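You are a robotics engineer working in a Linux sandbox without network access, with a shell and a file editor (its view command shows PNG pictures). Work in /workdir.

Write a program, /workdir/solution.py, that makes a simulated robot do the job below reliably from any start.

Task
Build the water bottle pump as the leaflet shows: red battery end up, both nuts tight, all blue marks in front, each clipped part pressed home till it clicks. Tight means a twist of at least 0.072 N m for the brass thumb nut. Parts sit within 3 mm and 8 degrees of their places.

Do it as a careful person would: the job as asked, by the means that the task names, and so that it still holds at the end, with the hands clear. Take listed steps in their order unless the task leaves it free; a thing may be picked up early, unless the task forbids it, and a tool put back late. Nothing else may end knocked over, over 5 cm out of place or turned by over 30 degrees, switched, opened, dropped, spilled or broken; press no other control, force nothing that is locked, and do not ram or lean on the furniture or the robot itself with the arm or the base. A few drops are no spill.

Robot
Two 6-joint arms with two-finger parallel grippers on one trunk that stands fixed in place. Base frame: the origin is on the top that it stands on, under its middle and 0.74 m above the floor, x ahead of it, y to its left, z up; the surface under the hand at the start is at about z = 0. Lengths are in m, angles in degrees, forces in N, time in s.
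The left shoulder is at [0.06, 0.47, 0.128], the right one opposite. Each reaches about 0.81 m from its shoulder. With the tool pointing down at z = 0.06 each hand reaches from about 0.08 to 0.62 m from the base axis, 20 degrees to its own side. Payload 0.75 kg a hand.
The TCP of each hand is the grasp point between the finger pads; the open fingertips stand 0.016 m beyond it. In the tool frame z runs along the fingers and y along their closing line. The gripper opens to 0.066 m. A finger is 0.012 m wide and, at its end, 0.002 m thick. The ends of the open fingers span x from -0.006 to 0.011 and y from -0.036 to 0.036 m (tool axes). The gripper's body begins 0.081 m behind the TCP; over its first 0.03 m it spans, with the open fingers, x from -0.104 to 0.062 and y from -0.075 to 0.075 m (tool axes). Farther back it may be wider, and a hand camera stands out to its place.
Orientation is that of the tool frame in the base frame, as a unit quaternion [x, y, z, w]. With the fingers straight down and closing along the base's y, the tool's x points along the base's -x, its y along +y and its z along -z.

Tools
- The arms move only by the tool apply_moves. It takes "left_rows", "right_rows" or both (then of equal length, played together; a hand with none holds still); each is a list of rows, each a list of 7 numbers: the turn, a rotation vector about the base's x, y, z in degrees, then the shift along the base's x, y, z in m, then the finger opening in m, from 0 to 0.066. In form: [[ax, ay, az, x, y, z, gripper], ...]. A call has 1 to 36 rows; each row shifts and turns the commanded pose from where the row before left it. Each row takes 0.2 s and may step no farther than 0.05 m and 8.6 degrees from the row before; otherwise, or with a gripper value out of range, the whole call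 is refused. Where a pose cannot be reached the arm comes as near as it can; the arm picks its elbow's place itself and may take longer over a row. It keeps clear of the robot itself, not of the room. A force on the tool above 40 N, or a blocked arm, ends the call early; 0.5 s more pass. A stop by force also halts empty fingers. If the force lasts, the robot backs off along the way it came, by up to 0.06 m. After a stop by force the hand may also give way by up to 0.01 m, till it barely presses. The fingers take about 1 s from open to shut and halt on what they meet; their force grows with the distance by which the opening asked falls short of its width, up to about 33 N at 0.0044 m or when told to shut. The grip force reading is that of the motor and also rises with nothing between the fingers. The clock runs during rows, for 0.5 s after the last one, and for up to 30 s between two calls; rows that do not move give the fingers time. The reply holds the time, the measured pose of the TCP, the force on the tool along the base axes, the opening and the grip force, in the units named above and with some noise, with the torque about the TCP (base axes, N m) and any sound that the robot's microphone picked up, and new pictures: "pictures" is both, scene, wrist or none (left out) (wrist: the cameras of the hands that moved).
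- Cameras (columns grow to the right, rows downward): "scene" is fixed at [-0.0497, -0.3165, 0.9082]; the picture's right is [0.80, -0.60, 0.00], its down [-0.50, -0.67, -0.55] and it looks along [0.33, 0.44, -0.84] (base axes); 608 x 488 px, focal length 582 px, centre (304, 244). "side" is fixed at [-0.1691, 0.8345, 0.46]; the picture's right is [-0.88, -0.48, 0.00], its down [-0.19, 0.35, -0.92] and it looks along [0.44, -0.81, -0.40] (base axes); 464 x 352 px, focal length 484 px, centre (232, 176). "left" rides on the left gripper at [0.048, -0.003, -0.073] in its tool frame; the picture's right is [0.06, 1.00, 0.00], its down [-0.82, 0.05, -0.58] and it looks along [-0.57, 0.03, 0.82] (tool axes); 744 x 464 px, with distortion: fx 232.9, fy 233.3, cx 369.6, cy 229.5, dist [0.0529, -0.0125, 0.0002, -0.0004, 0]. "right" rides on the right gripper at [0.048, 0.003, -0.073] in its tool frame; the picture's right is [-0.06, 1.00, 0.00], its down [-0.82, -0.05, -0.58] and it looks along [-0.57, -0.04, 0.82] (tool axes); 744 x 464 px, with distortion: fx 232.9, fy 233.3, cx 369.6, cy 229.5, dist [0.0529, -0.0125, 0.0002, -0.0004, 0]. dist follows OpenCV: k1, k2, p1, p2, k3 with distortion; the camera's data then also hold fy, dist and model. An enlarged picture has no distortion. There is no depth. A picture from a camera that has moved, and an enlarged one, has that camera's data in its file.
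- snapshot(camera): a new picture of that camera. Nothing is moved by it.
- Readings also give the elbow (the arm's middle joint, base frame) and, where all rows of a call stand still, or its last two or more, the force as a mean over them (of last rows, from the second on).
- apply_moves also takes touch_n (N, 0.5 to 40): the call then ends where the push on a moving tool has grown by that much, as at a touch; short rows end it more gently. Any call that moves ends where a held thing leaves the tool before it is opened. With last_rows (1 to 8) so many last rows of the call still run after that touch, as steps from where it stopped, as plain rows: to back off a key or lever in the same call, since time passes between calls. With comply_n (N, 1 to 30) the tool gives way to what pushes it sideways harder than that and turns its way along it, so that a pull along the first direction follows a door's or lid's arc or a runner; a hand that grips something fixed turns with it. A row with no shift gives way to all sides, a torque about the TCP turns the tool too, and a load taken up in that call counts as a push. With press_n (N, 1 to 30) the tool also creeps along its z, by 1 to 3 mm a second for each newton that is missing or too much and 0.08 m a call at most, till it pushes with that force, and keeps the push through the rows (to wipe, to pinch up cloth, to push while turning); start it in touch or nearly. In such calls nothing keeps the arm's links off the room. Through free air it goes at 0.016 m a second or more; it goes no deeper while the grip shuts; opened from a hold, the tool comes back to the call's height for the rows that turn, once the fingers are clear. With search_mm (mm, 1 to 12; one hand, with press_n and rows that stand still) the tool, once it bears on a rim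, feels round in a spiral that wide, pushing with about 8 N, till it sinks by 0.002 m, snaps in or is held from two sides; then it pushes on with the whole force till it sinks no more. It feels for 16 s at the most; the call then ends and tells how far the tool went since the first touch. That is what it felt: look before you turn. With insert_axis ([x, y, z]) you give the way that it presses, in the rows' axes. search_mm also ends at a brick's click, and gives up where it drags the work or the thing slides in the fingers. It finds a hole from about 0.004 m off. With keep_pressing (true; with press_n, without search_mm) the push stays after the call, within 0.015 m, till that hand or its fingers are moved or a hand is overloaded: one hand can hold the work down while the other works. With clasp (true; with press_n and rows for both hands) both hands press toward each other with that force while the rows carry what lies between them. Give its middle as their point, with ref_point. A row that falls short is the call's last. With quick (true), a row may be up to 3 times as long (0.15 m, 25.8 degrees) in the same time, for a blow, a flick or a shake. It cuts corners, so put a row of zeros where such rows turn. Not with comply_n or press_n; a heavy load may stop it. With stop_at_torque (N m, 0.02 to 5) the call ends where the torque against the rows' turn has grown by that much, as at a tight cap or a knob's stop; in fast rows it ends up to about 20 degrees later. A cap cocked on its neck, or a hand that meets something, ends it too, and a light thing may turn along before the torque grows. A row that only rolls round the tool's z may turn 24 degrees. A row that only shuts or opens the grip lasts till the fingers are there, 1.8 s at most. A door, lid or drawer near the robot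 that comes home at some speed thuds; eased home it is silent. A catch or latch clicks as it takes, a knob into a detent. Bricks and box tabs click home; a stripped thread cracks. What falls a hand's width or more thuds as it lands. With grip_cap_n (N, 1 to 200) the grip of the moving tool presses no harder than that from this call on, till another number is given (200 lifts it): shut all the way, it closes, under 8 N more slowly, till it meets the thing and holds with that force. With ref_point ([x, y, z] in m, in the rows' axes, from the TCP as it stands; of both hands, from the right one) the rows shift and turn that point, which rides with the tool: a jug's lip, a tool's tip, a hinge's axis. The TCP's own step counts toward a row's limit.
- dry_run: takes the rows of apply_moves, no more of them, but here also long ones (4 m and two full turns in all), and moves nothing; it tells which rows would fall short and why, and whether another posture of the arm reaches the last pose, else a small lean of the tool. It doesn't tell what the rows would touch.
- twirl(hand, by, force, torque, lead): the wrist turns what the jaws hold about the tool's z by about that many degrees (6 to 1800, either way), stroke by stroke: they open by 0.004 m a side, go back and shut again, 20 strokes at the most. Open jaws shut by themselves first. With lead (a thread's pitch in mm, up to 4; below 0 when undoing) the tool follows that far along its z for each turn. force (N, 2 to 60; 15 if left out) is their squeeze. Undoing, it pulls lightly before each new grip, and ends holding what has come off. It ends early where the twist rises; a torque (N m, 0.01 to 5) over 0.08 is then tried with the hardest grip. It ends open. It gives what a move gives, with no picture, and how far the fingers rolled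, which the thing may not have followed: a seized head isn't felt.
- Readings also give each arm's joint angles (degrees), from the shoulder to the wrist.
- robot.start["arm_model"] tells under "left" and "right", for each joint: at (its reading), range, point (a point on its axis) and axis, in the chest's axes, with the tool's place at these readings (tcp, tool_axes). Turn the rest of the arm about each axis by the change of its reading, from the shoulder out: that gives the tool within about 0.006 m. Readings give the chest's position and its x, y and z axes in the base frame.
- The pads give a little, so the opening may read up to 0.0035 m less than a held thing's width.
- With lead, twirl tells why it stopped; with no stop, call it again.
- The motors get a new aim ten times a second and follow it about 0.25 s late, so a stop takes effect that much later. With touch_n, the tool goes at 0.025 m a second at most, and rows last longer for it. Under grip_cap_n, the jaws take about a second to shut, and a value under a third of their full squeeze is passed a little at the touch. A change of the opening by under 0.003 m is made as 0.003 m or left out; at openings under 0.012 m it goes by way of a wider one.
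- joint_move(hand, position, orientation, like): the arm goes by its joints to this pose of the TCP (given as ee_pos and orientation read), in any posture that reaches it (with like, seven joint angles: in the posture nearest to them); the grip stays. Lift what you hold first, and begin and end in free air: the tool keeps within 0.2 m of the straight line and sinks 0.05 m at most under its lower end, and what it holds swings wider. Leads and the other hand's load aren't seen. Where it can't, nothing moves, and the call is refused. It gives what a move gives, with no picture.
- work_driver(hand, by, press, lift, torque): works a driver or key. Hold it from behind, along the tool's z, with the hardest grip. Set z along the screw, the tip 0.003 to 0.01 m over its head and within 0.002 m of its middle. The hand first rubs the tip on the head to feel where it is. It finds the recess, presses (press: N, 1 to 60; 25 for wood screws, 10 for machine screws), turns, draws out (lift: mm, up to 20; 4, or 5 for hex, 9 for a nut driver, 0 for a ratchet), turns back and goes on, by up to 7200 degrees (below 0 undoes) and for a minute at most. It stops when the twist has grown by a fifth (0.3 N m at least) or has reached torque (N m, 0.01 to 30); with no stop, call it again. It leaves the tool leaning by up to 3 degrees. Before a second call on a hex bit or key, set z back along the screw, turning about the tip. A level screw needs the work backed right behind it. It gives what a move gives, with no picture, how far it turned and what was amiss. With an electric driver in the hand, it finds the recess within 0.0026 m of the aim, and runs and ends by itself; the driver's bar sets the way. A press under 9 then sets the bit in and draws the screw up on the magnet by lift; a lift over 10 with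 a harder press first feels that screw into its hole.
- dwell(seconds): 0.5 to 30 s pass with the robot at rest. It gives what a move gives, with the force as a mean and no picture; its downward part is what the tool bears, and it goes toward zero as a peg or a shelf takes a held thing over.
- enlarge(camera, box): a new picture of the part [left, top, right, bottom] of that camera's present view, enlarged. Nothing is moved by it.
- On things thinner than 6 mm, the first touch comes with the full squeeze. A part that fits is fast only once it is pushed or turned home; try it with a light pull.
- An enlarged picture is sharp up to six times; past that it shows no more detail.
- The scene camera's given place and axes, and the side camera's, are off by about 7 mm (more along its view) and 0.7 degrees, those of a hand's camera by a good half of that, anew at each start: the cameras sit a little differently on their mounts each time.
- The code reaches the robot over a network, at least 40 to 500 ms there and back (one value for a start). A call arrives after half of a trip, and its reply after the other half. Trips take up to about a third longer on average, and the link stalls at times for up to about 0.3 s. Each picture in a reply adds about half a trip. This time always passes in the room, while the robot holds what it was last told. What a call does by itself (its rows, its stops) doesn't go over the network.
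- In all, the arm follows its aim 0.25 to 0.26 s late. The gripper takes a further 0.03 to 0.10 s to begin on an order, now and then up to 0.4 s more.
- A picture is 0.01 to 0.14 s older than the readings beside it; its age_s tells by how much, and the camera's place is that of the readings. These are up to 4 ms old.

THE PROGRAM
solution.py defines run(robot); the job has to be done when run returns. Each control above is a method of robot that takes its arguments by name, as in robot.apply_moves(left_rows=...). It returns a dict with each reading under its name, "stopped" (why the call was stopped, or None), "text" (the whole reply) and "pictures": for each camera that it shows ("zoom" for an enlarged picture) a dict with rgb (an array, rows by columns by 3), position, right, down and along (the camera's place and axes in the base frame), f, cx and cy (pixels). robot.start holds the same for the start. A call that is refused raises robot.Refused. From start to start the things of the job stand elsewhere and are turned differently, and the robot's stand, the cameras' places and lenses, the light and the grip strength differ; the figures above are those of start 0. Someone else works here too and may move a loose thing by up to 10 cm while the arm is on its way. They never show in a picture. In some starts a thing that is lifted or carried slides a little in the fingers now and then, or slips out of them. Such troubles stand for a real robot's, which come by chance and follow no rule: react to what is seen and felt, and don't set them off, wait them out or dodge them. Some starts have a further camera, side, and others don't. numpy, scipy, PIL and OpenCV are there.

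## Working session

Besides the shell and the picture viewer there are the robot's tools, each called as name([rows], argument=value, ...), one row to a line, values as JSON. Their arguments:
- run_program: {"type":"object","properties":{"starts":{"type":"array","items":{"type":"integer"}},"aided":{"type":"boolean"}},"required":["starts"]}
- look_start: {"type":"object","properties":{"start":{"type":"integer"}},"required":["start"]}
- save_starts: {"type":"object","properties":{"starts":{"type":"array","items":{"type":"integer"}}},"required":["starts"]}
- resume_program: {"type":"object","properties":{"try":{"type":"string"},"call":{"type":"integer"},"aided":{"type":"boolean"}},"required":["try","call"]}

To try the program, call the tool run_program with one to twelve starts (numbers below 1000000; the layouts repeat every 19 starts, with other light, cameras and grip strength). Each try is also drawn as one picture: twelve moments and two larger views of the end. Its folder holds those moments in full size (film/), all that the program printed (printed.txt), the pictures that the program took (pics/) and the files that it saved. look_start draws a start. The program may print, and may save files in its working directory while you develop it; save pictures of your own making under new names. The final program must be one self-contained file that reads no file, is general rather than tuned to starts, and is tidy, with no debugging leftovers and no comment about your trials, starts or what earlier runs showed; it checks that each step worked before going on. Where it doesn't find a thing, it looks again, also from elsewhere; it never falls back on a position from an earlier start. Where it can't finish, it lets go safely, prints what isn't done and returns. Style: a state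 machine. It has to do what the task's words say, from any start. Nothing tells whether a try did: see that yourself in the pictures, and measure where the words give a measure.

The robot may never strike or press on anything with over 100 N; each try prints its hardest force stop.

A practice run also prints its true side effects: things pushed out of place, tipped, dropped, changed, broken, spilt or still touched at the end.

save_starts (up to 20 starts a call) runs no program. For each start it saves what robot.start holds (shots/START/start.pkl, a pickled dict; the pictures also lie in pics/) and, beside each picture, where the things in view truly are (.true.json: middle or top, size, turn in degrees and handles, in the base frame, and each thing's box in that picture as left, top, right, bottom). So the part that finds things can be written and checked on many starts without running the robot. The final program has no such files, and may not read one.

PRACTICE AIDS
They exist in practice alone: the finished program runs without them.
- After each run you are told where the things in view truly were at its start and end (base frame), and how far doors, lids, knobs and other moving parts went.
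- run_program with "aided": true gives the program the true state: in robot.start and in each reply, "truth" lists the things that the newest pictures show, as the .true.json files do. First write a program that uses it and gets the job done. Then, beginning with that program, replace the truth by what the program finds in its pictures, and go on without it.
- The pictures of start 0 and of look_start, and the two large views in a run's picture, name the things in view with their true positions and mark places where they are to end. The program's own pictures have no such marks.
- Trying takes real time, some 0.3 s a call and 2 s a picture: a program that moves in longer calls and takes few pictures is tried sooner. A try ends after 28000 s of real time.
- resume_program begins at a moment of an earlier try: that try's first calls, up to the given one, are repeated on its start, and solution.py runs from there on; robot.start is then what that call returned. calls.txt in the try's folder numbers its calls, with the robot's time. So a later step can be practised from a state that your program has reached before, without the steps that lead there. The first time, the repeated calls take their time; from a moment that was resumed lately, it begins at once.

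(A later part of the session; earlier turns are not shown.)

```bash
cd /workdir && cat src/h_plan.py src/i_handle.py
```

```text
# ---------------------------------------------------------------------------
# Planning: which hand takes a part how, and where it has to be put down on the way
# ---------------------------------------------------------------------------

STANDOFF, HEADROOM = 0.032, 0.014
SPINS = np.array([turn(EZ, spin) for spin in range(0, 360, 15)])
MEETINGS = np.vstack([shift(*spot) @ attitudes(0, 20, 40, 65, 90)[k::2] @ pose(DOWN)
                      for k, spot in enumerate([(0.27, 0.03, 0.28), (0.3, 0.12, 0.31)])])
SHOVES = np.arange(0.008, 0.12, 0.012)
HERE, SEAT = 0, 1


def tilts(tools):
    return np.arccos(np.clip(-tools[..., 2, 2], -1, 1)) / (45 * DEG)


def posture_costs(arm, tools):
    """What speaks against tool poses: their tilt, and a lack of room for the joints."""
    lowest = (tools[..., 2, :3] @ np.vstack(PALM).T).min(-1) + tools[..., 2, 3]
    room = np.zeros_like(lowest)
    possible = (lowest > 4 * MM) & (tilts(tools) < 1.6)
    if possible.any():
        room[possible] = arm.joints(tools[possible])[1]
    return np.where(room > 3 * DEG, 0.3 * tilts(tools) ** 2 + np.exp(-np.abs(room) / (9 * DEG)), np.inf)


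def hands_gap(given, taken):
    """The room between a hand that holds a part and the hand that comes to take it."""
    giver = Body(hand_hulls(round(given.width / MM + 8)), given.T)
    takers = [Body(hand_hulls(round(taken.width / MM + 14)), taken.T @ shift(z=-back)) for back in (0, 0.015, 0.03)]
    return min(one.distance(apply(other.T, other.shape.points)).min()
               for taker in takers for one, other in itertools.permutations((giver, taker)))


@dataclass
class Touch:
    """A hand on a part whose pose is T, and how wide the hand opens there."""
    arm: Arm
    grasp: Grasp
    T: np.ndarray
    at_seat: bool = False
    in_air: bool = False
    opening: float = 0.0

    @property
    def tool(self):
        return self.T @ self.grasp.T


class Planner:
    """The cheapest chain of grasps from where a part is to its seat; room is only checked along promising chains.

    Costs are kept for each station (a pose of the part), pair (an arm with a grasp) and spin (a symmetry of the part)."""

    REGRASP = 0.9

    def __init__(self, cell, part, seat):
        self.cell, self.part, self.obstacles = cell, part, cell.obstacles([part])
        holder = next((arm for arm in cell.arms if arm.part is part), None)
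        grounded = [holder.load.T if holder else part.T, seat, *self.rests([turn(EY, tilt) for tilt in part.kind.rests])]
        self.stations = np.array([*grounded, *(MEETINGS @ shift(*-part.shape.middle) if part.kind.passed else ())])
        self.in_air = np.arange(len(self.stations)) >= len(grounded)
        self.spins = SPINS if part.kind.round else SHELL_TURNS[:1 + (part.name == "shell" and not part.mark_seen)]
        self.grasps = ([replace(holder.grasp, T=inv(holder.hold), cost=0)] if holder else []) + part.kind.grasps
        self.pairs = list(itertools.product(cell.arms, self.grasps))
        self.takers = np.flatnonzero([grasp.final for _, grasp in self.pairs])
        self.clashes = np.array([[0 if giver is not taker and taken.final and not given.final else np.inf
                                  for taker, taken in self.pairs] for giver, given in self.pairs])
        self.costs, self.checked = self.rough_costs(np.arange(len(self.stations))), {}
        if holder:
            held = cell.arms.index(holder) * len(self.grasps)
            self.costs[HERE], self.costs[:, len(self.grasps) - held] = np.inf, np.inf
            self.costs[HERE, held, 0], self.checked[HERE, held, 0] = 0, None

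    def rests(self, ways_up):
        """Poses in which the part could be put down, each of some ways up, at a few free spots."""
        frame, shape, spots = self.cell.frame, self.part.shape, []
        grid = apply(frame, level_grid((-0.21, 0.08), (-0.24, 0.25), 0.015))
        gaps = norm((grid[:, None] - self.obstacles.cells)[..., :2]).min(1)
        stretch = np.max([norm((grid - arm.chain.shoulder)[:, :2]) for arm in self.cell.arms], axis=0)
        for spot in grid[np.argsort(0.4 * stretch - np.minimum(gaps, shape.radius + 0.04) + 0.3 * np.abs(grid[:, 0] - 0.25))]:
            heights = {floor_height(frame, point) for point in ball(spot, 0.5 * shape.radius + 0.008)}
            if len(heights) == 1 and all(norm(spot - other) > 0.06 for other in spots):
                spots.append(np.r_[spot[:2], heights.pop()])
            if len(spots) == 7:
                break
        for way_up in ways_up:
            for yaw in range(0, 1 if self.part.kind.round and way_up[2, 2] == 1 else 360, 20):
                T = turn(EZ, yaw) @ way_up @ shift(*-shape.middle)
                T = shift(z=-apply(T, shape.hull)[:, 2].min()) @ T
                yield from (shift(*spot) @ T for spot in spots)

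    def laying(self, arm):
        """A touch at which the part comes down on a free spot just as an arm holds it."""
        for T in self.rests([pose(arm.load.T[:3, :3])]):
            touch = Touch(arm, self.grasps[0], T)
            if self.is_free(T) and self.extra_cost(touch) < 1:
                return touch
        raise Trouble(f"there is no room to lay the {self.part.name} down")

    def rough_costs(self, stations):
        """The costs at some stations before the room round the hand is checked."""
        holds, costs, final, pinch = map(np.array, zip(*((grasp.T, grasp.cost, grasp.final, grasp.is_pinch) for grasp in self.grasps)))
        tools = self.stations[stations, None, None] @ self.spins @ holds[:, None]
        barred = np.outer(stations == SEAT, ~final) | np.outer(self.in_air[stations], pinch)
        costs = np.where(barred, np.inf, costs)[..., None] + (stations == SEAT)[:, None, None] * tilts(tools) ** 2
        for snag in self.cell.snags:
            costs += 0.5 * np.exp(-(((tools - snag) / [0.5, 0.5, 0.5, 0.05]) ** 2).sum((-1, -2)))
        return np.hstack([costs + posture_costs(arm, tools) for arm in self.cell.arms])

    def extra_cost(self, touch):
        """What the lack of room round a touch adds to its cost; this also chooses its opening."""
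        arm, tool, obstacles = touch.arm, touch.tool, self.obstacles
        back, up = (0.02, HEADROOM + self.part.kind.entry * MM) if touch.at_seat else (STANDOFF, STANDOFF)
        if touch.at_seat and arm.part and touch.grasp is self.grasps[0]:
            tool, up = shift(z=2.5 * MM) @ tool, up - 2.5 * MM
        way = np.array([shift(z=2 * MM) @ tool, *(T for t in (0.5, 1) for T in (tool @ shift(z=-t * back), shift(z=t * up) @ tool))])
        q, room = arm.joints(way)
        if room.min() < 2 * DEG or obstacles.forearm_gap(arm, q[0]) < 0:
            return np.inf
        best = np.inf
        for margin in np.array([3] if touch.at_seat else [7, 4.5, 2.5]) * MM:
            opening = float(np.clip(touch.grasp.width + 2 * margin, 0.013, WIDE_OPEN))
            margin = (opening - touch.grasp.width) / 2
            if 2 * np.exp(-margin / (2 * MM)) < best and obstacles.hand_gap(tool, opening, MM) > 0:
                gaps = np.array([obstacles.hand_gap(T, opening, 0.012) for T in way])
                cost = 2 * np.exp(-min(margin, gaps[0] + MM, *gaps[1:]) / (2 * MM)) + 0.2 * np.exp(-gaps / (5 * MM)).sum()
                if gaps.min() > 0.7 * MM and cost < best:
                    best, touch.opening = cost, opening
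        return max(0, best - (0.5 if touch.at_seat else 0.15))

    def is_free(self, T):
        return self.obstacles.body_gap(Body(self.part.shape, shift(z=4 * MM) @ T), 4 * MM) > 2.5 * MM

    def check(self, station, pair, spin):
        touch = Touch(*self.pairs[pair], self.stations[station] @ self.spins[spin], station == SEAT, self.in_air[station])
        self.checked[station, pair, spin] = touch
        if station > SEAT and not self.is_free(touch.T):
            self.costs[station] = np.inf
        else:
            self.costs[station, pair, spin] += self.extra_cost(touch)

    def cheapest(self):
        """The cost of the cheapest chain, and the stations and pairs along it."""
        edges = self.costs.min(2)
        meetings = self.in_air & np.isfinite(edges[:, self.takers] + edges[SEAT, self.takers]).any(1)
        passing = ((edges + edges[SEAT])[meetings][:, None, self.takers] + self.clashes[:, self.takers]).min(2)
        to_go, steps = edges[SEAT], []
        for _ in range(3):
            offers = edges + np.where(self.in_air[:, None], edges[SEAT], to_go)
            via = edges + offers.min(1)[:, None] + self.REGRASP
            via[meetings] = edges[meetings] + passing + self.REGRASP
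            via[HERE], via[SEAT] = np.inf, edges[SEAT]
            to_go = via.min(0)
            steps.insert(0, (via, offers))
        pair = (edges[HERE] + to_go).argmin()
        cost, chain = edges[HERE, pair] + to_go[pair], [(HERE, pair)]
        for via, offers in steps:
            station = via[:, pair].argmin()
            if station == SEAT:
                break
            chain.append((station, pair))
            pair = (offers[station] + (self.clashes[pair] if self.in_air[station] else 0)).argmin()
            chain.append((station, pair))
        return cost, chain + [(SEAT, pair)]

    def plan(self):
        """The cost and the touches along the way, taking hold and letting go in turn; none if there is no way."""
        while True:
            cost, chain = self.cheapest()
            if np.isinf(cost):
                return cost, []
            keys = [(station, pair, self.costs[station, pair].argmin()) for station, pair in chain]
            unchecked = [key for key in keys if key not in self.checked]
            passing = tuple(pair for station, pair in chain if self.in_air[station])
            if passing and hands_gap(*(self.pairs[pair][1] for pair in passing)) < 4.5 * MM:
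                self.clashes[passing] = np.inf
            elif not unchecked:
                return cost, [self.checked[key] for key in keys]
            for key in unchecked:
                self.check(*key)

    def taking_cost(self, T, limit):
        """The least cost, up to a limit, of taking the part from a pose."""
        self.stations[HERE] = T
        costs = self.rough_costs(np.array([HERE]))[0]
        for pair, spin in zip(*np.unravel_index(costs.argsort(None), costs.shape)):
            if costs[pair, spin] < limit:
                limit = min(limit, costs[pair, spin] + self.extra_cost(Touch(*self.pairs[pair], T @ self.spins[spin])))
        return limit

    def pusher(self, way, length):
        """A touch behind the part from which the fingertips can push it along a way, or None."""
        start, points = self.part.T, apply(self.part.T, self.part.shape.points)
        rear = points[np.argmin(points @ way + 3 * norm(np.cross(points - points.mean(0), way)))]
        tools = shift(*rear) @ STEEP[STEEP[:, :3, 2] @ way > -0.1] @ shift(*-FINGERTIP)
        moves = np.array([shift(*mark * way) for mark in np.linspace(length, -0.02, 5)])
        choices = [(cost, arm, tool) for arm in self.cell.arms
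                   for cost, tool in zip(posture_costs(arm, moves[:, None] @ tools).max(0), tools) if cost < 1]
        for _, arm, tool in sorted(choices, key=lambda choice: choice[0] - choice[2][:3, 2] @ way):
            touches = [Touch(arm, Grasp(inv(start) @ tool, 0, 0, False), move @ start) for move in moves]
            if all(self.extra_cost(touch) < 1.2 for touch in touches):
                if Body(hand_hulls(14), touches[-1].tool).distance(points).min() > 4 * MM:
                    return touches[-1]
        return None

    def shove(self):
        """The touch and the move that best push a low part to where it is much easier to take, or None."""
        start, middle, found = self.part.T, self.part.middle, None
        *width, height = np.ptp(apply(start, self.part.shape.hull), axis=0)
        best = self.taking_cost(start, 4) - 1.2 if height < max(width) else 0
        level = unit(max(start[:3, 1:3].T * [1, 1, 0], key=norm))
        for slant, quarter in itertools.product((0, -18, 18, -36, 36), range(4)):
            way = rot(EZ * (90 * quarter + slant) * DEG) @ level
            for length in list(itertools.takewhile(lambda length: self.is_free(shift(*length * way) @ start), SHOVES))[1:]:
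                drop = np.ptp([floor_height(self.cell.frame, point) for point in (middle, *ball(middle + length * way, 0.01))])
                effort = 4 * length + 0.01 * abs(slant) + 60 * drop
                cost = effort + self.taking_cost(shift(*length * way) @ start, best - effort)
                if cost < best - 0.01 and (touch := self.pusher(way, length + 5 * MM)):
                    best, found = cost, (touch, (length + 5 * MM) * way)
        if found:
            trace("shove", self.part.name, best, found[1] / MM, describe(found[0]))
        return found


# ---------------------------------------------------------------------------
# Handling: taking parts up and putting them down
# ---------------------------------------------------------------------------

class Handler(Scout):
    def clear_distance(self, arm, tool, way, least):
        """How far the tool has to go from a pose along a way to be well clear of things, as far as the arm reaches."""
        obstacles, distances = self.obstacles([arm.part], arm), np.r_[least / 2, least + np.arange(0, 0.1, 0.008)]
        joints, room = arm.joints(np.array([shift(*distance * way) @ tool for distance in distances]))
        distances = distances[np.minimum.accumulate(room) > 0]
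        gaps = np.array([obstacles.arm_gap(arm, q) for q in joints[:len(distances)]])
        gaps = np.minimum.accumulate((gaps - 0.08 * distances)[::-1])[::-1] + 0.08 * distances
        return max(zip(np.minimum(gaps, 8 * MM) - 0.03 * distances - (distances < least), distances), default=(0, 0))[1]

    def close_in(self, arm, tool, way, least, stop):
        """Travel to where the hand is clear before a pose, and go on along the way till `stop` is left."""
        self.park(self.other(arm))
        distance = self.clear_distance(arm, tool, -way, least)
        self.travel(arm, [arm.joints(shift(*-distance * way) @ tool)[0]])
        stops = np.linspace(max(distance - 0.008, stop), stop, 1 + max(0, int((distance - stop + 0.006) / 0.018)))
        arm.approach(tool, way, stops / MM)

    def back_off(self, arm, way, least):
        arm.slide(self.clear_distance(arm, arm.T, way, least) * way, free=False)

    def take(self, part, touch):
        """Grip a part, after a last look whether it is still there, and lift it or have the other hand let go."""
        arm, giver, grasp, part.T = touch.arm, self.other(touch.arm), touch.grasp, touch.T
        arm.opening, way = touch.opening, touch.tool[:3, 2]
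        self.close_in(arm, touch.tool, way, STANDOFF, 0.024)
        view = arm.view(ball(part.middle, part.shape.radius + 6 * MM))
        fit = fit_part([view], part.shape, part.T, spread_of(0.3, 0.4), 2 * MM, self.screens(arm, [part]))
        trace("last look", part.name, fit.score, fit.count, twist_between(part.T, fit.T) / UNITS)
        keep([view], "last", part.name, fit.T)
        if fit.score > 0.3:
            part.T = fit.T
        elif fit.count > 25:
            raise Trouble(f"the {part.name} has been moved")
        goal = part.T @ grasp.T
        arm.approach(goal, way, [15, 9, 4, 0])
        for _ in range(3):
            if (apply(goal, FINGERTIP) - apply(arm.T, FINGERTIP)) @ way > 0.8 * MM:
                arm.approach(goal, way, [-0.4])
        arm.relax()
        arm.grip(0)
        trace("gripped", arm.width / MM, grasp.width / MM, arm.reply[arm.name + "_grip_force"])
        if arm.width < 0.5 * MM or abs(arm.width - grasp.width + MM) > 3.2 * MM:
            arm.grip(touch.opening)
            self.back_off(arm, -way, 0.02)
            raise Trouble(f"the fingers missed the {part.name}")
        # The closing fingers centre the part and square it up; the rest of the hand's offset stays.
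        offset = twist_between(shift(*FINGERTIP), inv(arm.T) @ goal @ shift(*FINGERTIP)) * [0, 1, 0, 1, 0, 1]
        arm.part, arm.grasp = part, grasp
        arm.hold = nudged(shift(*FINGERTIP), offset) @ shift(*-FINGERTIP) @ inv(grasp.T)
        if giver.part:
            self.let_go(giver)
        else:
            self.back_off(arm, EZ, 0.02)
        self.measure_hold(arm)

    def measure_hold(self, arm, views=()):
        """Find how the part sits in the fingers, where it may have slid; views of the other hand have the last word."""
        part = arm.part
        if arm.width < 0.5 * MM:
            raise Trouble(f"the {part.name} has slipped out of the fingers")
        own = arm.view(ball(arm.load.middle, part.shape.radius + 7 * MM))
        askew, lever = 5 if arm.grasp.is_pinch else 1, arm.load.middle - apply(arm.T, FINGERTIP - 4 * MM * EZ)
        spreads = [spread_of([askew, turned, askew / 2], [moved, 0.3, moved], arm.T[:3, :3], lever) for turned, moved in ((3, 0.6), (8, 3))]
        fits = [fit_part([own], part.shape, arm.load.T, spread, reach * MM, [], guesses=4 * reach) for spread, reach in zip(spreads, (3, 8))]
        merits = np.array([1.2, 1]) * [merit(fit) for fit in fits]
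        if views:
            fits = [fit_part(views, part.shape, fit.T, spread_of(1.5, 1.2), 5 * MM, self.screens(self.other(arm), []), guesses=6) for fit in fits]
            merits *= [merit(fit) for fit in fits]
        fit = fits[merits.argmax()]
        trace("gauge" if views else "hold", part.name, merits / merits[0], fit.score, fit.count, twist_between(arm.hold, inv(arm.T) @ fit.T) / UNITS, arm.width / MM)
        keep([*views, own], "gauge" if views else "hold", part.name, fit.T)
        arm.hold = inv(arm.T) @ fit.T

    def let_go(self, arm):
        """Open the fingers so that they have as much room inside as outside, and draw the hand back."""
        obstacles, way = self.obstacles([arm.part], arm), [arm.T @ shift(z=-back * MM) for back in (4, 12, 24)]

        def merit_of(opening):
            gap = min(obstacles.hand_gap(T, opening, 0.01) for T in way)
            return min(gap, (opening - arm.width) / 2) + 0.1 * opening

        arm.relax()
        arm.grip(max(np.clip(arm.width + np.array([6, 9, 13, 20]) * MM, 0.013, WIDE_OPEN), key=merit_of))
        if arm.part:
            arm.part.T, arm.part = arm.load.T, None
        self.back_off(arm, -arm.T[:3, 2], 0.02)

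    def sink(self, arm, point, place):
        """Lower a point of the tool toward a place till it bears on something; tell how far above the place that is."""
        step, free = 4 * MM, None
        while True:
            miss = place - apply(arm.T, point)
            arm.slide(-step * EZ, 0.03, np.r_[0, 0, 0, miss[:2], 0], point, free=False)
            height = apply(arm.T, point)[2] - place[2]
            advance = -miss[2] - height
            free = arm.force[2] if free is None else free
            trace("  sink", step / MM, (apply(arm.T, point) - place) / MM, arm.force, arm.heard)
            if height < -2.5 * MM or arm.force[2] > free + 8 or advance < 1.2 * MM and step > 6 * MM:
                return height
            step = 6.5 * MM if advance < 1.2 * MM else np.clip(min(1.5 * advance, height), 4 * MM, 9 * MM)

    def put_down(self, touch):
        arm = touch.arm
        self.close_in(arm, touch.tool, -EZ, 0.02, 0.012)
        self.measure_hold(arm)
        goal = touch.T @ inv(arm.hold)
        arm.approach(goal, -EZ, [8, 5, 2])
        self.sink(arm, FINGERTIP, apply(goal, FINGERTIP))
        self.let_go(arm)

    def shove(self, part, touch, move):
        arm = touch.arm
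        arm.opening = touch.opening
        self.close_in(arm, touch.tool, touch.tool[:3, 2], STANDOFF, 0)
        part.T = shift(*move) @ part.T
        arm.approach(part.T @ touch.grasp.T, unit(move), np.linspace(norm(move) / MM, 0, 2 + int(norm(move) / 0.02)))
        self.back_off(arm, -arm.T[:3, 2], 0.02)

    def hand_over(self, given, taken):
        giver, part = given.arm, given.arm.part
        self.park(taken.arm)
        self.travel(giver, [giver.joints(given.tool)[0]])
        self.measure_hold(giver, self.close_ups(taken.arm, giver.load, giver.load.middle, part.shape.radius + 0.012, steep=False))
        taken.T = giver.load.T
        self.take(part, taken)
```

```bash
cd /workdir && cat src/j_fit.py src/k_job.py
```

```text
# ---------------------------------------------------------------------------
# Fitting: putting a part into its seat, clipping it in or screwing it down
# ---------------------------------------------------------------------------

PROBES = [np.zeros(3)] * 2 + [rot(EZ * 2.4 * k) @ EX * (1 + 0.1 * k) * MM for k in range(7)]
THREAD, PITCH, TIGHT = 4.2 * MM, 0.7 * MM, 0.072
STROKE, WEIGHING = 336 * DEG, 4.5 * MM
FREE_STROKES = int(THREAD / PITCH * 2 * np.pi / STROKE)
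SPOUT_YAWS = [way * 5 * k ** 1.3 for k in range(9) for way in (1, -1)][1:]
GRIP_PUSHES, FIRM_PUSHES = (6, 11, 16), (8, 14, 20, 25, 30, 34)


class Fitter(Handler):
    def seat(self, part):
        return self.base.T @ part.seat

    def pump_views(self, arm, body, steep=False):
        """Views of the pump together with a body on or over it."""
        low, high = apply(self.base.T, BASE.low[2] * EZ), apply(body.T, [*body.shape.middle[:2], body.shape.high[2]])
        return self.close_ups(arm, body, (low + high) / 2, np.hypot(norm(high - low) / 2, 0.05), steep)

    def measure_pump(self, views, part, screens):
        """Find where the base has got to in its nest, by itself and by the parts that are clipped to it."""
        fitted = [other for other in self.parts if other.fitted]
        firm = [self.base, *(other for other in fitted if other.kind.pushes and other.name != "spout")]
        level = self.base.T @ shift(z=part.seat[2, 3] + (self.frame - self.base.T)[2, 3])
        fit = fit_bodies(views, firm, level, spread_of([0.1, 0.1, 1], [1, 1, 0.15]), 3 * MM,
                         [body for body in screens if body not in firm])
        trace("pump", fit.score, fit.count, twist_between(level, fit.T) / UNITS, twist_between(self.frame, self.base.T) / UNITS)
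        if fit.score < 0.25:
            raise Trouble("the pump is not where it should be")
        self.base.T = pose(rot(EZ * rotvec(fit.T)[2]), fit.T[:3, 3]) @ shift(z=-part.seat[2, 3])
        for other in fitted:
            other.T = self.seat(other)
        keep(views, "pump", part.name, self.base.T)

    def gauge(self, arm):
        """Measure the pump and the part that an arm holds over it, with the help of the other hand's camera."""
        views = self.pump_views(self.other(arm), arm.load)
        self.measure_hold(arm, views)
        self.measure_pump(views, arm.part, [arm.load, *self.screens(self.other(arm), [])])

    def line_up(self, arm, seat, height):
        """Bring the held part exactly over a pose, a little above the height where it would first touch."""
        goal, point = seat @ inv(arm.hold), arm.hold[:3, 3]
        if arm.joints(np.array([goal, shift(z=(height + 9) * MM) @ goal]))[1].min() < 0:
            raise Trouble(f"the {arm.part.name} is held so that its seat is out of reach")
        for _ in range(4):
            arm.approach(goal, -EZ, height + np.array([9, 6, 3]), point)
            if norm((arm.load.T - seat)[:2, 3]) < 0.8 * MM:
                break

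    def insert(self, touch):
        """Put the held part into its seat; where it catches, lift it and try again a little aside."""
        arm, part = touch.arm, touch.arm.part
        entry, spin = part.kind.entry, inv(self.seat(part)) @ touch.T
        bottom = 3 * MM + THREAD * (part.name == "nut") * 0.85
        self.close_in(arm, touch.tool, -EZ, (entry + 18) * MM, (entry + 12) * MM)
        height = entry * MM
        for attempt, probe in enumerate(PROBES):
            if attempt in (0, 2, 6) and height > (entry - 4) * MM:
                if attempt:
                    arm.slide(0.012 * EZ, free=False)
                self.gauge(arm)
            seat = shift(*probe) @ self.seat(part) @ spin
            self.line_up(arm, seat, min(height / MM, entry))
            arm.heard = ""
            height = self.sink(arm, arm.hold[:3, 3], seat[:3, 3])
            trace("sunk", part.name, attempt, height / MM)
            fingers_land = height < (entry - 1.5) * MM and self.obstacles([part]).hand_gap(arm.T, arm.width) < 0.3 * MM
            if height < bottom + 1.5 * MM * fingers_land or arm.clicked:
                return
        self.back_off(arm, EZ, (entry + 15) * MM - height)
        raise Trouble(f"the {part.name} does not go into its seat")

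    def press(self, arm, T, forces):
        """Push harder and harder till a clip is heard."""
        for force in forces:
            if not arm.clicked:
                arm.bear_down(T, force)
                trace("  press", force, (apply(arm.T, FINGERTIP) - apply(T, FINGERTIP)) / MM, arm.force, arm.heard)
        arm.relax()

    def reach_for(self, part, choices, margin, height):
        """Bring the better placed hand to a height over a seated part, as in one of some grasps; tell arm and pose."""
        spins = SPINS if part.kind.round else SPINS[:1]
        tools = np.array([self.seat(part) @ spin @ grasp.T for spin in spins for grasp in choices])
        obstacles, opening = self.obstacles([part]), choices[0].width + 2 * margin
        crowding = [np.exp(-obstacles.hand_gap(T, opening, 3 * MM) / MM) for T in tools]
        costs = {arm: posture_costs(arm, tools) + 5 * tilts(tools) ** 2 + crowding for arm in self.arms}
        arm = min(self.arms, key=lambda arm: costs[arm].min())
        tool, arm.opening, arm.heard = tools[costs[arm].argmin()], opening, ""
        self.close_in(arm, tool, -EZ, 0.028, 0.02)
        arm.approach(tool, -EZ, np.linspace(14, height / MM, 3))
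        return arm, tool

    def push_home(self, part):
        """Press a part into its clip with the fingertips; tell whether it clicked."""
        arm, tool = self.reach_for(part, part.kind.pushes, 0, 5 * MM)
        self.sink(arm, FINGERTIP, apply(tool, FINGERTIP))
        self.press(arm, tool, FIRM_PUSHES)
        self.back_off(arm, EZ, 0.02)
        return arm.clicked

    def square_up(self, part):
        """Take hold of the spout, which swivels in its seat till it is clipped in, and turn its arm the right way."""
        askew = twist_between(self.seat(part), part.T)[2]
        choices = [replace(grasp, T=turn(EZ, askew / DEG) @ grasp.T) for grasp in part.kind.pushes]
        arm, _ = self.reach_for(part, choices, 7 * MM, 0)
        arm.grip(0)
        arm.roll_to(arm.aim[5] + askew, rows=4)
        arm.part, arm.grasp, arm.hold = part, choices[0], inv(arm.T) @ self.seat(part)

    def wind_back(self, arm, place):
        """Roll the open fingers back round a nut, and once more if they are not centred on its place by then."""
        for attempt in range(6):
            if attempt:
                arm.queue([np.r_[arm.aim[:5], 0]])
            arm.roll_to(-STROKE / 2)
            miss = place - apply(arm.T, FINGERTIP * EZ)
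            trace("  centre", -miss / MM, tilts(arm.T) * 45, arm.force)
            if norm(miss[:2]) > 8 * MM:
                break
            arm.nudge(miss * [0.6, 0.6, 0.45])
            if norm(miss * [1, 1, 0.6]) < (1.7 + 0.15 * attempt) * MM:
                return
        raise Trouble("the fingers do not get round the nut")

    def screw_down(self, part):
        """Run a nut down its thread in whole strokes of the wrist, and then tighten it; tell whether it is tight."""
        arm, tool = self.reach_for(part, part.kind.grasps[:1], 4.5 * MM, 5 * MM)
        opening, place = arm.opening, apply(tool, FINGERTIP * EZ) + 2.5 * MM * EZ
        drags, tight, gripped = [], False, True
        while gripped and not tight and len(drags) < 3 * FREE_STROKES:
            self.wind_back(arm, place)
            drags.append(-arm.torque[2])
            arm.grip(0)
            arm.nudge(-WEIGHING * EZ)
            if part.strokes < FREE_STROKES:
                arm.roll_to(STROKE / 2, stop_at_torque=2.5 * TIGHT)
            else:
                tight = self.tighten(arm, np.median(drags))
            part.strokes, gripped = part.strokes + 1, arm.width > 9 * MM
            trace("  stroke", arm.q[5] / DEG, (apply(arm.T, FINGERTIP * EZ) - place) / MM, arm.force, arm.torque, arm.width / MM, arm.heard)
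            arm.nudge(WEIGHING * EZ)
            arm.grip(opening)
        self.back_off(arm, EZ, 0.025)
        return tight and gripped

    def tighten(self, arm, drag):
        """Roll on step by step till the twist beyond the wrist's own drag is surely over what is asked, for all its noise."""
        excess = 0
        while excess < 2 * TIGHT and arm.aim[5] < STROKE / 2:
            arm.roll_to(min(arm.aim[5] + 14 * DEG, STROKE / 2))
            excess = max(0, excess + arm.torque[2] - drag - 1.3 * TIGHT)
            trace("  tighten", arm.q[5] / DEG, arm.torque[2], drag, arm.width / MM)
        return excess >= 2 * TIGHT

    def examine(self, part):
        """Look how a part sits in the pump; tell whether it is in its seat, but for what fastening it will make up."""
        arm, body = self.arms[1], Body(part.shape, self.seat(part))
        views, screens = self.pump_views(arm, body, steep=part.name == "spout"), self.screens(arm, [part])
        self.measure_pump(views, part, [body, *screens])
        start = shift(z=THREAD * (part.name == "nut")) @ self.seat(part)
        fits = {yaw: fit_part(views, part.shape, start @ turn(EZ, yaw), spread_of(3, [1.5, 1.5, 3]), 5 * MM, screens, guesses=4)
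                for yaw in (SPOUT_YAWS if part.name == "spout" else (0,))}
        fit = fits[max(fits, key=lambda yaw: fits[yaw].score * fits[yaw].count ** 0.7 * (300 - abs(yaw)))]
        offset = twist_between(self.seat(part), fit.T)
        trace("RESULT", part.name, fit.score, offset / UNITS)
        keep(views, "result", part.name, fit.T)
        if fit.score < 0.2:
            return False
        part.T = fit.T
        return norm(offset[3:5]) < 3 * MM and offset[5] < (8 if part.name == "nut" or part.kind.pushes else 2.5) * MM


# ---------------------------------------------------------------------------
# The job as a state machine: each state does its work and returns the next state
# ---------------------------------------------------------------------------

class Job(Fitter):
    PATIENCE = 8

    def __init__(self, robot):
        super().__init__(robot)
        self.setbacks, self.trouble, self.last_seen = 0, None, None

    @property
    def part(self):
        """The part that the leaflet asks for next."""
        return next((part for part in self.parts if not part.fitted), None)

    @property
    def holder(self):
        return next((arm for arm in self.arms if arm.part), None)

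    def plan(self, planner):
        cost, touches = planner.plan()
        trace("plan", self.part.name, cost, *map(describe, touches))
        if not touches:
            self.fence(CLOSE_CLUTTER)
            raise Trouble(f"there is no way to bring the {self.part.name} to its seat")
        return touches

    def planner(self):
        return Planner(self, self.part, self.seat(self.part))

    def getting_ready(self):
        picture = self.robot.snapshot(camera="scene")["pictures"]["scene"]
        T = board_guesses(View(picture, camera_pose(picture)))[0].T
        self.lay_out(pose(rot(EZ * rotvec(T)[2]), [*T[:2, 3], BOARD_TOP]))
        for arm in self.arms[::-1]:
            self.park(self.other(arm))
            self.calibrate(arm)
        return self.surveying

    def surveying(self):
        self.survey()
        self.last_seen = self.frame[:3, 3]
        return self.locating

    def locating(self):
        if self.part.T is None:
            self.search(self.part, self.last_seen)
        self.inspect(self.part)
        return self.taking

    def taking(self):
        if shove := self.planner().shove():
            self.shove(self.part, *shove)
            self.setbacks += 1
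            return self.locating
        self.take(self.part, self.plan(self.planner())[0])
        return self.carrying

    def carrying(self):
        _, touch, *later = self.plan(self.planner())
        if touch.at_seat:
            self.insert(touch)
            return self.releasing
        self.setbacks += 0.5
        if touch.in_air:
            self.hand_over(touch, later[0])
            return self.carrying
        self.put_down(touch)
        return self.locating

    def releasing(self):
        arm, part = self.holder, self.part
        if part.kind.pushes:
            self.press(arm, arm.T, FIRM_PUSHES if part.name == "spout" else GRIP_PUSHES)
        self.let_go(arm)
        part.secured = bool(part.kind.pushes) and arm.clicked
        return self.checking

    def checking(self):
        """A part that stays silent under three firm pushes is left as it sits, and reported."""
        part = self.part
        if not self.examine(part) and not part.secured:
            self.setbacks += 1
            return self.locating
        if part.name == "nut":
            return self.screwing
        if not part.kind.pushes or part.secured or part.pushed == 3:
            return self.going_on
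        part.pushed += 1
        return self.squaring if part.name == "spout" else self.clipping

    def screwing(self):
        self.part.secured = self.screw_down(self.part)
        if not self.part.secured:
            raise Trouble("the nut does not get tight")
        return self.going_on

    def clipping(self):
        self.part.secured = self.push_home(self.part)
        return self.going_on if self.part.secured else self.checking

    def squaring(self):
        self.square_up(self.part)
        return self.releasing

    def going_on(self):
        part = self.part
        part.T, part.fitted = self.seat(part), True
        self.setbacks, self.snags, self.last_seen = 0, [], self.frame[:3, 3]
        self.fence(CLUTTER)
        return self.locating if self.part else self.finishing

    def finishing(self):
        for arm in self.arms:
            self.park(arm)

    def recovering(self):
        """Get the hands clear, see whether they still hold what they should, and go on from there."""
        if self.last_seen is None:
            return self.getting_ready
        self.snags += [arm.T for arm in self.arms]
        for arm in sorted(self.arms, key=lambda arm: bool(arm.part)):
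            arm.wait(1.2 if arm.part else 0.5)
            if arm.part and arm.width < 0.5 * MM:
                self.last_seen, arm.part.T, arm.part = arm.load.middle, None, None
            if self.obstacles(arm=arm).arm_gap(arm, arm.q) < 8 * MM:
                arm.trim *= 0
                arm.relax()
                self.back_off(arm, EZ if arm.part else -arm.T[:3, 2], 0.02)
        if self.holder:
            self.measure_hold(self.holder)
            return self.carrying
        if not self.part:
            return self.finishing
        place = self.last_seen if self.part.T is None else self.part.middle
        over_seat = norm((place - self.seat(self.part)[:3, 3])[:2]) < 0.045 and place[2] > 0.05
        return self.checking if over_seat else self.locating

    def giving_up(self):
        """Lay down what is held and take the hands away."""
        while arm := self.holder:
            self.put_down(self.planner().laying(arm))
        return self.finishing

    def work(self, state):
        while state and self.setbacks < self.PATIENCE + 4:
            try:
                trace("STATE", state.__name__, self.part and self.part.name, checkpoint(self, state.__name__))
                state = state()
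                if self.setbacks >= self.PATIENCE and state not in (None, self.going_on, self.finishing):
                    state = self.giving_up
            except (Trouble, self.robot.Refused, np.linalg.LinAlgError) as trouble:
                trace("TROUBLE", trouble)
                self.setbacks, self.trouble, state = self.setbacks + 1, trouble, self.recovering
        for part in self.parts:
            if part.fitted and part.kind.pushes and not part.secured:
                print(f"The {part.name} was not heard to click.")
        if self.part:
            print(f"Not finished ({self.trouble}). Not fitted:", ", ".join(part.name for part in self.parts if not part.fitted))


def run(robot):
    job = Job(robot)
    job.work(job.getting_ready)
```

```bash
cd /workdir && cat dev.py lg.sh go.sh show.py sm.py ed.py devhead.py t7.py exp/all.py mk.sh; ls
```

```text
import pickle,glob,os,json,sys
import numpy as np, cv2
from PIL import Image
from lib import *
np.set_printoptions(precision=2,suppress=True,linewidth=200)
def rundir(k):
    if os.path.isdir(str(k)): return k
    if k in (None,'last'): return sorted(glob.glob('/workdir/runs/*'),key=os.path.getmtime)[-1]
    k=str(k)
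    if ':' in k:
        a,b=k.split(':'); return sorted(glob.glob(f'/workdir/runs/{int(a):03d}_start{b}'))[0]
    return sorted(glob.glob(f'/workdir/runs/{int(k):03d}_*'))[0]
def load(k=None):
    d=rundir(k); out=[]
    with open(d+'/rec.pkl','rb') as f:
        while True:
            try: out.append(pickle.load(f))
            except EOFError: break
    return out
def chains(s=None):
    s=s or pickle.load(open('/workdir/shots/1/start.pkl','rb'))
    return {h:Chain(s['arm_model'][h],np.array(s['chest position'])) for h in ('left','right')}
def rd(r,h='left'): return pose(Rotation.from_quat(r[h+'_orientation']).as_matrix(),r[h+'_ee_pos'])
def loadp(k=None):
    """records with lazily loaded pictures: p['file']"""
    d=rundir(k);R=load(k)
    import collections
    G=collections.defaultdict(dict)
    for f in glob.glob(d+'/pics/*.png'):
        n,c=os.path.basename(f)[:-4].split('_',1);G[int(n)][c]=f
    ns=iter(sorted(G))
    for n,kw,r in R:
        if r['pictures']:
            g=G[next(ns,None)]
            for c,p in r['pictures'].items(): p['file']=g.get(c)
    return R
def pic(p):
    return dict(p,rgb=np.array(Image.open(p['file']).convert('RGB')))
def draw(view,bodies,others=(),crop=True,size=460,col=(255,255,0),pad=25):
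    E=visible_edges(view,bodies,others,most=3000)
    px=view.project(E[0]);px=px[view.shows(E[0])] if len(px) else px;H,W=view.clear.shape
    l,t,r,b=0,0,W,H
    if crop and len(px):
        l,r=int(max(0,px.real.min()-pad)),int(min(W,px.real.max()+pad));t,b=int(max(0,px.imag.min()-pad)),int(min(H,px.imag.max()+pad))
    s=size/max(r-l,b-t)
    im=(255*(view.rgb[t:b,l:r]/255.)**0.7).astype(np.uint8)
    im=cv2.resize(im,None,fx=s,fy=s,interpolation=cv2.INTER_CUBIC if s>1 else cv2.INTER_AREA)
    for p in px:
        x,y=int((p.real+.5-l)*s),int((p.imag+.5-t)*s)
        if 0<=x<im.shape[1] and 0<=y<im.shape[0]: im[y:y+1+(size>500),x:x+2]=col
    return im
def tile(ims,out,cols=4):
    w=max(i.shape[1] for i in ims);rows=[ims[i:i+cols] for i in range(0,len(ims),cols)]
    hs=[max(i.shape[0] for i in r) for r in rows]
    W=np.zeros((sum(hs),w*min(cols,len(ims)),3),np.uint8);y=0
    for r,h in zip(rows,hs):
        for k,i in enumerate(r): W[y:y+i.shape[0],k*w:k*w+i.shape[1]]=i
        y+=h
    Image.fromarray(W).save(out)
def undist(p):
    p=pic(p) if p.get('rgb') is None else p
    if 'dist' not in p: return p
    K=np.array([[p['f'],0,p['cx']-.5],[0,p['fy'],p['cy']-.5],[0,0,1]]);K2=K.copy();K2[1,1]=p['f']
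    return dict(p,rgb=cv2.undistort(p['rgb'],K,p['dist'],None,K2))
U6=np.array([DEG]*3+[MM]*3)
def trueframe(s): return shift(.345,.035 if int(s)%19 in(4,6,9,12,17,18) else .085,.009)
def ortho(v,T,a,b,ra,rb,res,grid=10,gam=.55):
    """plane through T's origin spanned by axes a (right), b (up); mm"""
    x,y=np.meshgrid(np.arange(*ra,res),np.arange(rb[1],rb[0],-res))
    im=sample(v.rgb,v.project(apply(T,(x[...,None]*a+y[...,None]*b)*MM)));im=(255*(im/255.)**gam).astype(np.uint8);o=im.copy()
    for u in range(-(-ra[0]//grid)*grid,ra[1],grid):
        c=int((u-ra[0])/res);cv2.line(o,(c,0),(c,len(o)),(255,255,0));cv2.putText(im,str(u),(c-10,12),0,.38,(0,255,255))
    for u in range(-(-rb[0]//grid)*grid,rb[1],grid):
        c=int((rb[1]-u)/res);cv2.line(o,(0,c),(o.shape[1],c),(255,255,0));cv2.putText(im,str(u),(0,c-2),0,.38,(0,255,255))
    return cv2.addWeighted(im,.8,o,.2,0)
import lib
lib.trace=lambda *a:None;lib.UNITS=UNITS=U6;lib.keep=lambda *a:None
def kept(k=None):
    out=[]
    with open(rundir(k)+'/views.pkl','rb') as f:
        while True:
            try: out.append(pickle.load(f))
            except (EOFError,pickle.UnpicklingError): break
    return out
def asview(d):
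    c=d['centre']+.5+.5j;v=View(dict(rgb=cv2.imdecode(d['png'],1),f=d['f'],cx=c.real,cy=c.imag),d['T'])
    v.clear=cv2.imdecode(d['clear'],0).astype(np.float32)/255;v.levels[0]*=v.clear[...,None];v.tag=d['tag'];v.grey=d.get('grey',0);return v
def describe(t):
    if t is None: return 'held'
    z = t.tool[:3, 2]; x = t.tool[:3, 0]
    return f"{t.arm.name[0]}({t.tool[0,3]*100:.0f},{t.tool[1,3]*100:.0f} t{angle(z,-EZ)/DEG:.0f}@{np.arctan2(z[1],z[0])/DEG:.0f} x@{np.arctan2(x[1],x[0])/DEG:.0f} p{angle(t.grasp.T[:3,2],-EZ)/DEG:.0f} c{t.grasp.cost} o{(t.opening-t.grasp.width)*500:.1f})"
lib.describe=describe
class Fake:
    Refused=ValueError
def offline(r,n=None,cls=None):
    d=rundir(r);fs=sorted(glob.glob(d+'/ck_*.pkl'),key=lambda f:int(f.split('_')[-1][:-4]));f=fs[-1] if n is None else f'{d}/ck_{n}.pkl'
    n=int(f.split('_')[-1][:-4]);R=load(r);ro=Fake();D=pickle.load(open(f,'rb'))
    ro.start=D.get('reply') or R[n][2];src=open('/workdir/devhead.py').read();g=dict(vars(lib),_pk=pickle,_NOW=[0,0]);exec(src[src.index('def restore'):src.index('def guarded')],g)
    return g['restore'](cls or lib.Scout,ro,f)
def truecell(s,cls=None,seed=None):
    from tru import things
    ro=Fake();ro.start=pickle.load(open('/workdir/shots/1/start.pkl','rb'));c=(cls or lib.Job)(ro);c.lay_out(trueframe(s));c.fence(CLUTTER)
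    N={'board':'circuit'}
    for t in things(s):
        n=t['name'].split()[-1];n=N.get(n,n) if 'parts' not in t['name'] else ''
        p=next((p for p in c.parts if p.name==n and p.T is None),None)
        if p:
            tl=t.get('tilt',0);tl=tl if tl>60 else 0
            p.T=shift(*t['centre'])@turn(EZ,t['yaw']+90)@turn(EY,-tl*(-1 if n=='motor' and 'FLIP' not in os.environ else 1))@shift(*-p.shape.middle)
            if n=='spout':
                Ts=[p.T@shift(*p.shape.middle)@turn(EZ,a)@shift(*-p.shape.middle) for a in range(-25,26)]
                g=[c.zones.distance(apply(T,p.shape.hull)).min() for T in Ts];p.T=shift(z=max(0,-max(g)))@Ts[np.argmax(g)] if tl else p.T
            if 5<t.get('tilt',0)<60: p.T[2,3]=.009
    for a in c.arms:
        if seed is not None: a.calibration.adopt(np.random.default_rng([seed,s,len(a.name)]).normal(size=18)*a.calibration.DOUBT*np.r_[np.ones(6)*.8,np.ones(6)*.4,np.zeros(6)])
        a.q=c.home(a)
    return c
#!/bin/bash
# lg.sh RUN [grep -E pattern] [from call] [to call]
cd /workdir; d=$(ls -d runs/$(printf %03d ${1%%:*})_start$( [[ $1 == *:* ]] && echo ${1##*:} || echo '*'))
for x in $d; do echo "== $x"; awk -v a=${3:-0} -v b=${4:-99999} '{n=substr($1,2)+0; if ($1 !~ /^\[/ || (n>=a && n<=b)) print}' $x/log.txt | grep -E "${2:-.}" | sed -E 's/^\[([0-9]+) [0-9]+s cpu[0-9]+\]/\1/; s/, / /g' | cut -c1-${W:-170}; done
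#!/bin/bash
# go.sh RUN CALL 'python statement' [exp files]
cd /workdir; d=$(python3 -c "from dev import rundir;print(rundir('$1'))")
cat > exp/go.py <<EOF
@guarded
def run(robot):
    c=restore(${CLS:-Job},Rec(robot),'$d/ck_$2.pkl')
    $3
EOF
shift 3; ./mk.sh "$@" exp/go.py; echo $d; date
from dev import *
# show.py run kinds(comma) [names] [max]
ims=[];r=sys.argv[1];tags=sys.argv[2].split(',');names=sys.argv[3] if len(sys.argv)>3 else '';sl=eval('slice('+sys.argv[4]+')') if len(sys.argv)>4 else slice(None)
for r in r.split(','):
  for d in [d for d in kept(r) if d['tag'][0] in tags and (not names or d['tag'][1] in names)][sl]:
    t=d['tag']
    for v in d['views']:
        im=draw(asview(v),[Body(BASE if t[0]=='pump' else KINDS[t[1]].shape,t[2])],crop=False,size=560)[:,90:-90].copy()
        cv2.putText(im,f"{r} {d['call']} {t[0]} {t[1]}",(4,14),0,.5,(0,255,255));ims.append(im)
tile(ims,'v/a.png',4)
# sm.py RUN : one-screen summary of a batch
import sys,glob,re
for d in sorted(glob.glob(f'/workdir/runs/{int(sys.argv[1]):03d}_*'),key=lambda d:int(d.split('start')[-1])):
    L=open(d+'/log.txt').read().splitlines();out=[];part=''
    for l in L:
        m=re.match(r'\[(\d+) (\d+)s cpu\d+\] (.*)',l)
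        if not m:
            if 'Error' in l: out.append(l[:90])
            continue
        n,t,s=m.groups();w=s.split()
        if not w: continue
        if w[0]=='STATE':
            part=w[2]
            if w[1] in('squaring','giving_up'): out.append(f'{n} {w[1]}')
        if w[0]=='TROUBLE': out.append(f"{n} [{part}] {re.sub(r'stopped in row|; the commanded.*|the ','',s[8:])[:60]}")
        if w[0]=='sunk' and int(w[2])>0:
            if out and f'sunk {w[1]}' in out[-1]: out.pop()
            out.append(f'{n} sunk {w[1]} #{w[2]} {w[3]}')
        if w[0]=='shove': out.append(f'{n} shove {w[1]}')
        if w[0]=='RESULT' and float(w[2])<.35: out.append(f'{n} RESULT {w[1]} {w[2]}')
        if w[0]=='gauge' and float(w[4])<.35: out.append(f'{n} gauge {w[1]} {w[4]}')
        h=re.search(r"heard: ([a-z ,;]+)",s)
        if h and h.group(1)!='snap': out.append(f'{n} heard {h.group(1)}')
    s=int(d.split('start')[-1]);print(f"== {s} (L{s%19}) calls {n} snaps {sum('heard: snap' in l for l in L)} at {part}:",'; '.join(out[:14]),'...'*(len(out)>14))
def sub(f,a,b,n=1):
    import glob
    f=glob.glob(f'/workdir/src/{f}*')[0];s=open(f).read();assert s.count(a)>=1,(f,a);open(f,'w').write(s.replace(a,b) if n==0 else s.replace(a,b,n))
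def between(f,a,z,b):
    import glob
    f=glob.glob(f'/workdir/src/{f}*')[0];s=open(f).read();i=s.index(a);j=s.index(z,i) if z else len(s);open(f,'w').write(s[:i]+b+s[j:])

# ---- development only ----
import pickle as _pk, time as _tm, sys as _sys
cv2.setNumThreads(1)
_LOG = open('log.txt', 'w', buffering=1)
_NOW = [0, 0]
UNITS = np.array([DEG] * 3 + [MM] * 3)
def log(*a):
    print(f'[{_NOW[0]} {_NOW[1]:.0f}s cpu{_tm.process_time():.0f}]', *[np.round(x, 2).tolist() if isinstance(x, np.ndarray) else round(float(x), 3) if isinstance(x, (float, np.floating)) else x for x in a], file=_LOG)
trace = log
class Rec:
    def __init__(s, robot):
        s._r = robot; s.start = robot.start; s.Refused = robot.Refused
        s._f = open('rec.pkl', 'wb'); s.n = 0; s.spent = {}; s.truth = {}
        s._put('start', {}, robot.start)
    def _put(s, name, kw, r):
        s.last = r
        if "left_ee_pos" in r: s.full = r
        r = dict(r)
        _NOW[:] = s.n, r.get('time_s', _NOW[1])
        r['pictures'] = {c: dict(p, rgb=None) for c, p in r.get('pictures', {}).items()}
        _pk.dump((name, kw, r), s._f); s._f.flush()
    def __getattr__(s, name):
        f = getattr(s._r, name)
        def call(**kw):
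            t = _tm.time()
            r = f(**kw)
            s.n += 1
            c = s.spent.setdefault(name, [0, 0]); c[0] += 1; c[1] = round(c[1] + _tm.time() - t, 2)
            s._put(name, kw, r)
            if r.get('stopped') or 'heard' in r or name not in ('apply_moves', 'enlarge') or len(kw) > 1 and name == 'apply_moves':
                log('   >', name, {k: v for k, v in kw.items() if 'rows' not in k and k not in ('position', 'like', 'orientation')}, r.get('stopped'), [l for l in r['text'].splitlines() if not l.startswith(('left_', 'right_', 'chest', 'time_s'))])
            return r
        return call
_VIEWS = open('views.pkl', 'wb')
def keep(views, *tag):
    _pk.dump(dict(tag=tag, call=_NOW[0], views=[dict(T=v.T, f=v.f, centre=v.centre, grey=v.grey, png=cv2.imencode('.png', v.rgb)[1], clear=cv2.imencode('.png', (v.clear * 255).astype(np.uint8))[1], tag=tag) for v in views]), _VIEWS); _VIEWS.flush()
_SKIP = ("force", "torque", 'robot', 'arms', 'parts', 'fixtures', 'zones', 'chain', 'calibration', 'part', 'reply', 'q', 'width', 'shape')
def checkpoint(c, name):
    own = lambda o: {k: v for k, v in vars(o).items() if k not in _SKIP and type(v).__module__ in ('builtins', 'numpy') and not callable(v)}
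    _pk.dump(dict(reply={k: v for k, v in c.robot.full.items() if k not in ("pictures", "truth")}, cell=own(c), base=c.base.T if c.fixtures else None, parts=[own(p) for p in c.parts], arms=[(dict(own(a), grasp=a.grasp and vars(a.grasp)), own(a.calibration), vars(a.chain), a.part and c.parts.index(a.part)) for a in c.arms]), open(f'ck_{_NOW[0]}.pkl', 'wb'))
    return ''
def restore(cls, robot, path):
    d = _pk.load(open(path, 'rb'))
    s0 = _pk.load(open('/workdir/shots/1/start.pkl', 'rb'))
    robot.start = {**s0, **robot.start, 'arm_model': s0['arm_model'], 'pictures': s0['pictures']}
    robot.n = _NOW[0] = int(path.split('_')[-1][:-4])
    c = cls(robot); vars(c).update(d['cell']); c.lay_out(c.frame); c.fence(CLUTTER)
    if d.get('base') is not None: c.base.T = d['base']
    for p, v in zip(c.parts, d['parts']): vars(p).update(v, seat=p.seat)
    for a, (v, w, ch, i) in zip(c.arms, d['arms']):
        vars(a).update(v); vars(a.calibration).update(w); vars(a.chain).update(ch); a.grasp = a.grasp and Grasp(**a.grasp); a.note(robot.start); a.part = None if i is None else c.parts[i]
    return c
def guarded(f):
    def g(robot):
        import traceback
        try: f(robot)
        except Exception as e:
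            log(traceback.format_exc()); print('EXC', repr(e)[:150])
    return g
def describe(t):
    if t is None: return 'held'
    z = t.tool[:3, 2]; x = t.tool[:3, 0]
    return f"{t.arm.name[0]}({t.tool[0,3]*100:.0f},{t.tool[1,3]*100:.0f} t{angle(z,-EZ)/DEG:.0f}@{np.arctan2(z[1],z[0])/DEG:.0f} x@{np.arctan2(x[1],x[0])/DEG:.0f} p{angle(t.grasp.T[:3,2],-EZ)/DEG:.0f} c{t.grasp.cost} o{(t.opening-t.grasp.width)*500:.1f})"
from dev import *
import lib,time
# t7.py names layouts(ints or RUN:start) ; env SEED
for r in sys.argv[2:]:
    c=offline(r,cls=lib.Job) if ':' in r else truecell(int(r),seed=int(os.environ['SEED']) if 'SEED' in os.environ else None)
    lib.trace=lambda *a:o.append(' '.join(str(round(x,2) if isinstance(x,float) else x) for x in a[2:]))
    for a in c.arms: a.q=c.home(a)
    for p in c.parts:
        t=time.process_time();o=[]
        if (sys.argv[1]=='all' or p.name in sys.argv[1]) and p.T is not None:
            P=Planner(c,p,c.frame@p.seat);cost,ts=P.plan()
            o=[round(cost,2),*map(describe,ts)]
            sh=P.shove()
            if sh: o=[o[0],'SHOVE',o[-1]]
            if sh or cost>float(os.environ.get('MIN',0)): print(r,p.name,round(time.process_time()-t,1),*o)
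        p.T=c.frame@p.seat
@guarded
def run(robot):
    job = Job(Rec(robot))
    job.work(job.getting_ready)
#!/bin/bash
# mk.sh exp/x.py : library + dev helpers + experiment
cd /workdir; cat src/*.py devhead.py "$@" > solution.py; python3 -m py_compile solution.py; cat src/*.py > lib.py
__pycache__
aimlog.py
bundle.py
det.py
dev.py
devhead.py
ed.py
exp
go.sh
lg.sh
lib.py
mk.sh
mont.py
pics
runs
shots
show.py
sm.py
solution.py
src
src_ctx4
src_ctx5
src_ctx7a
src_ctx7b
src_ctx8a
start0
t1.py
t10.py
t2.py
t3.py
t4.py
t5.py
t6.py
t7.py
t8.py
t9.py
top.py
tru.py
v
```

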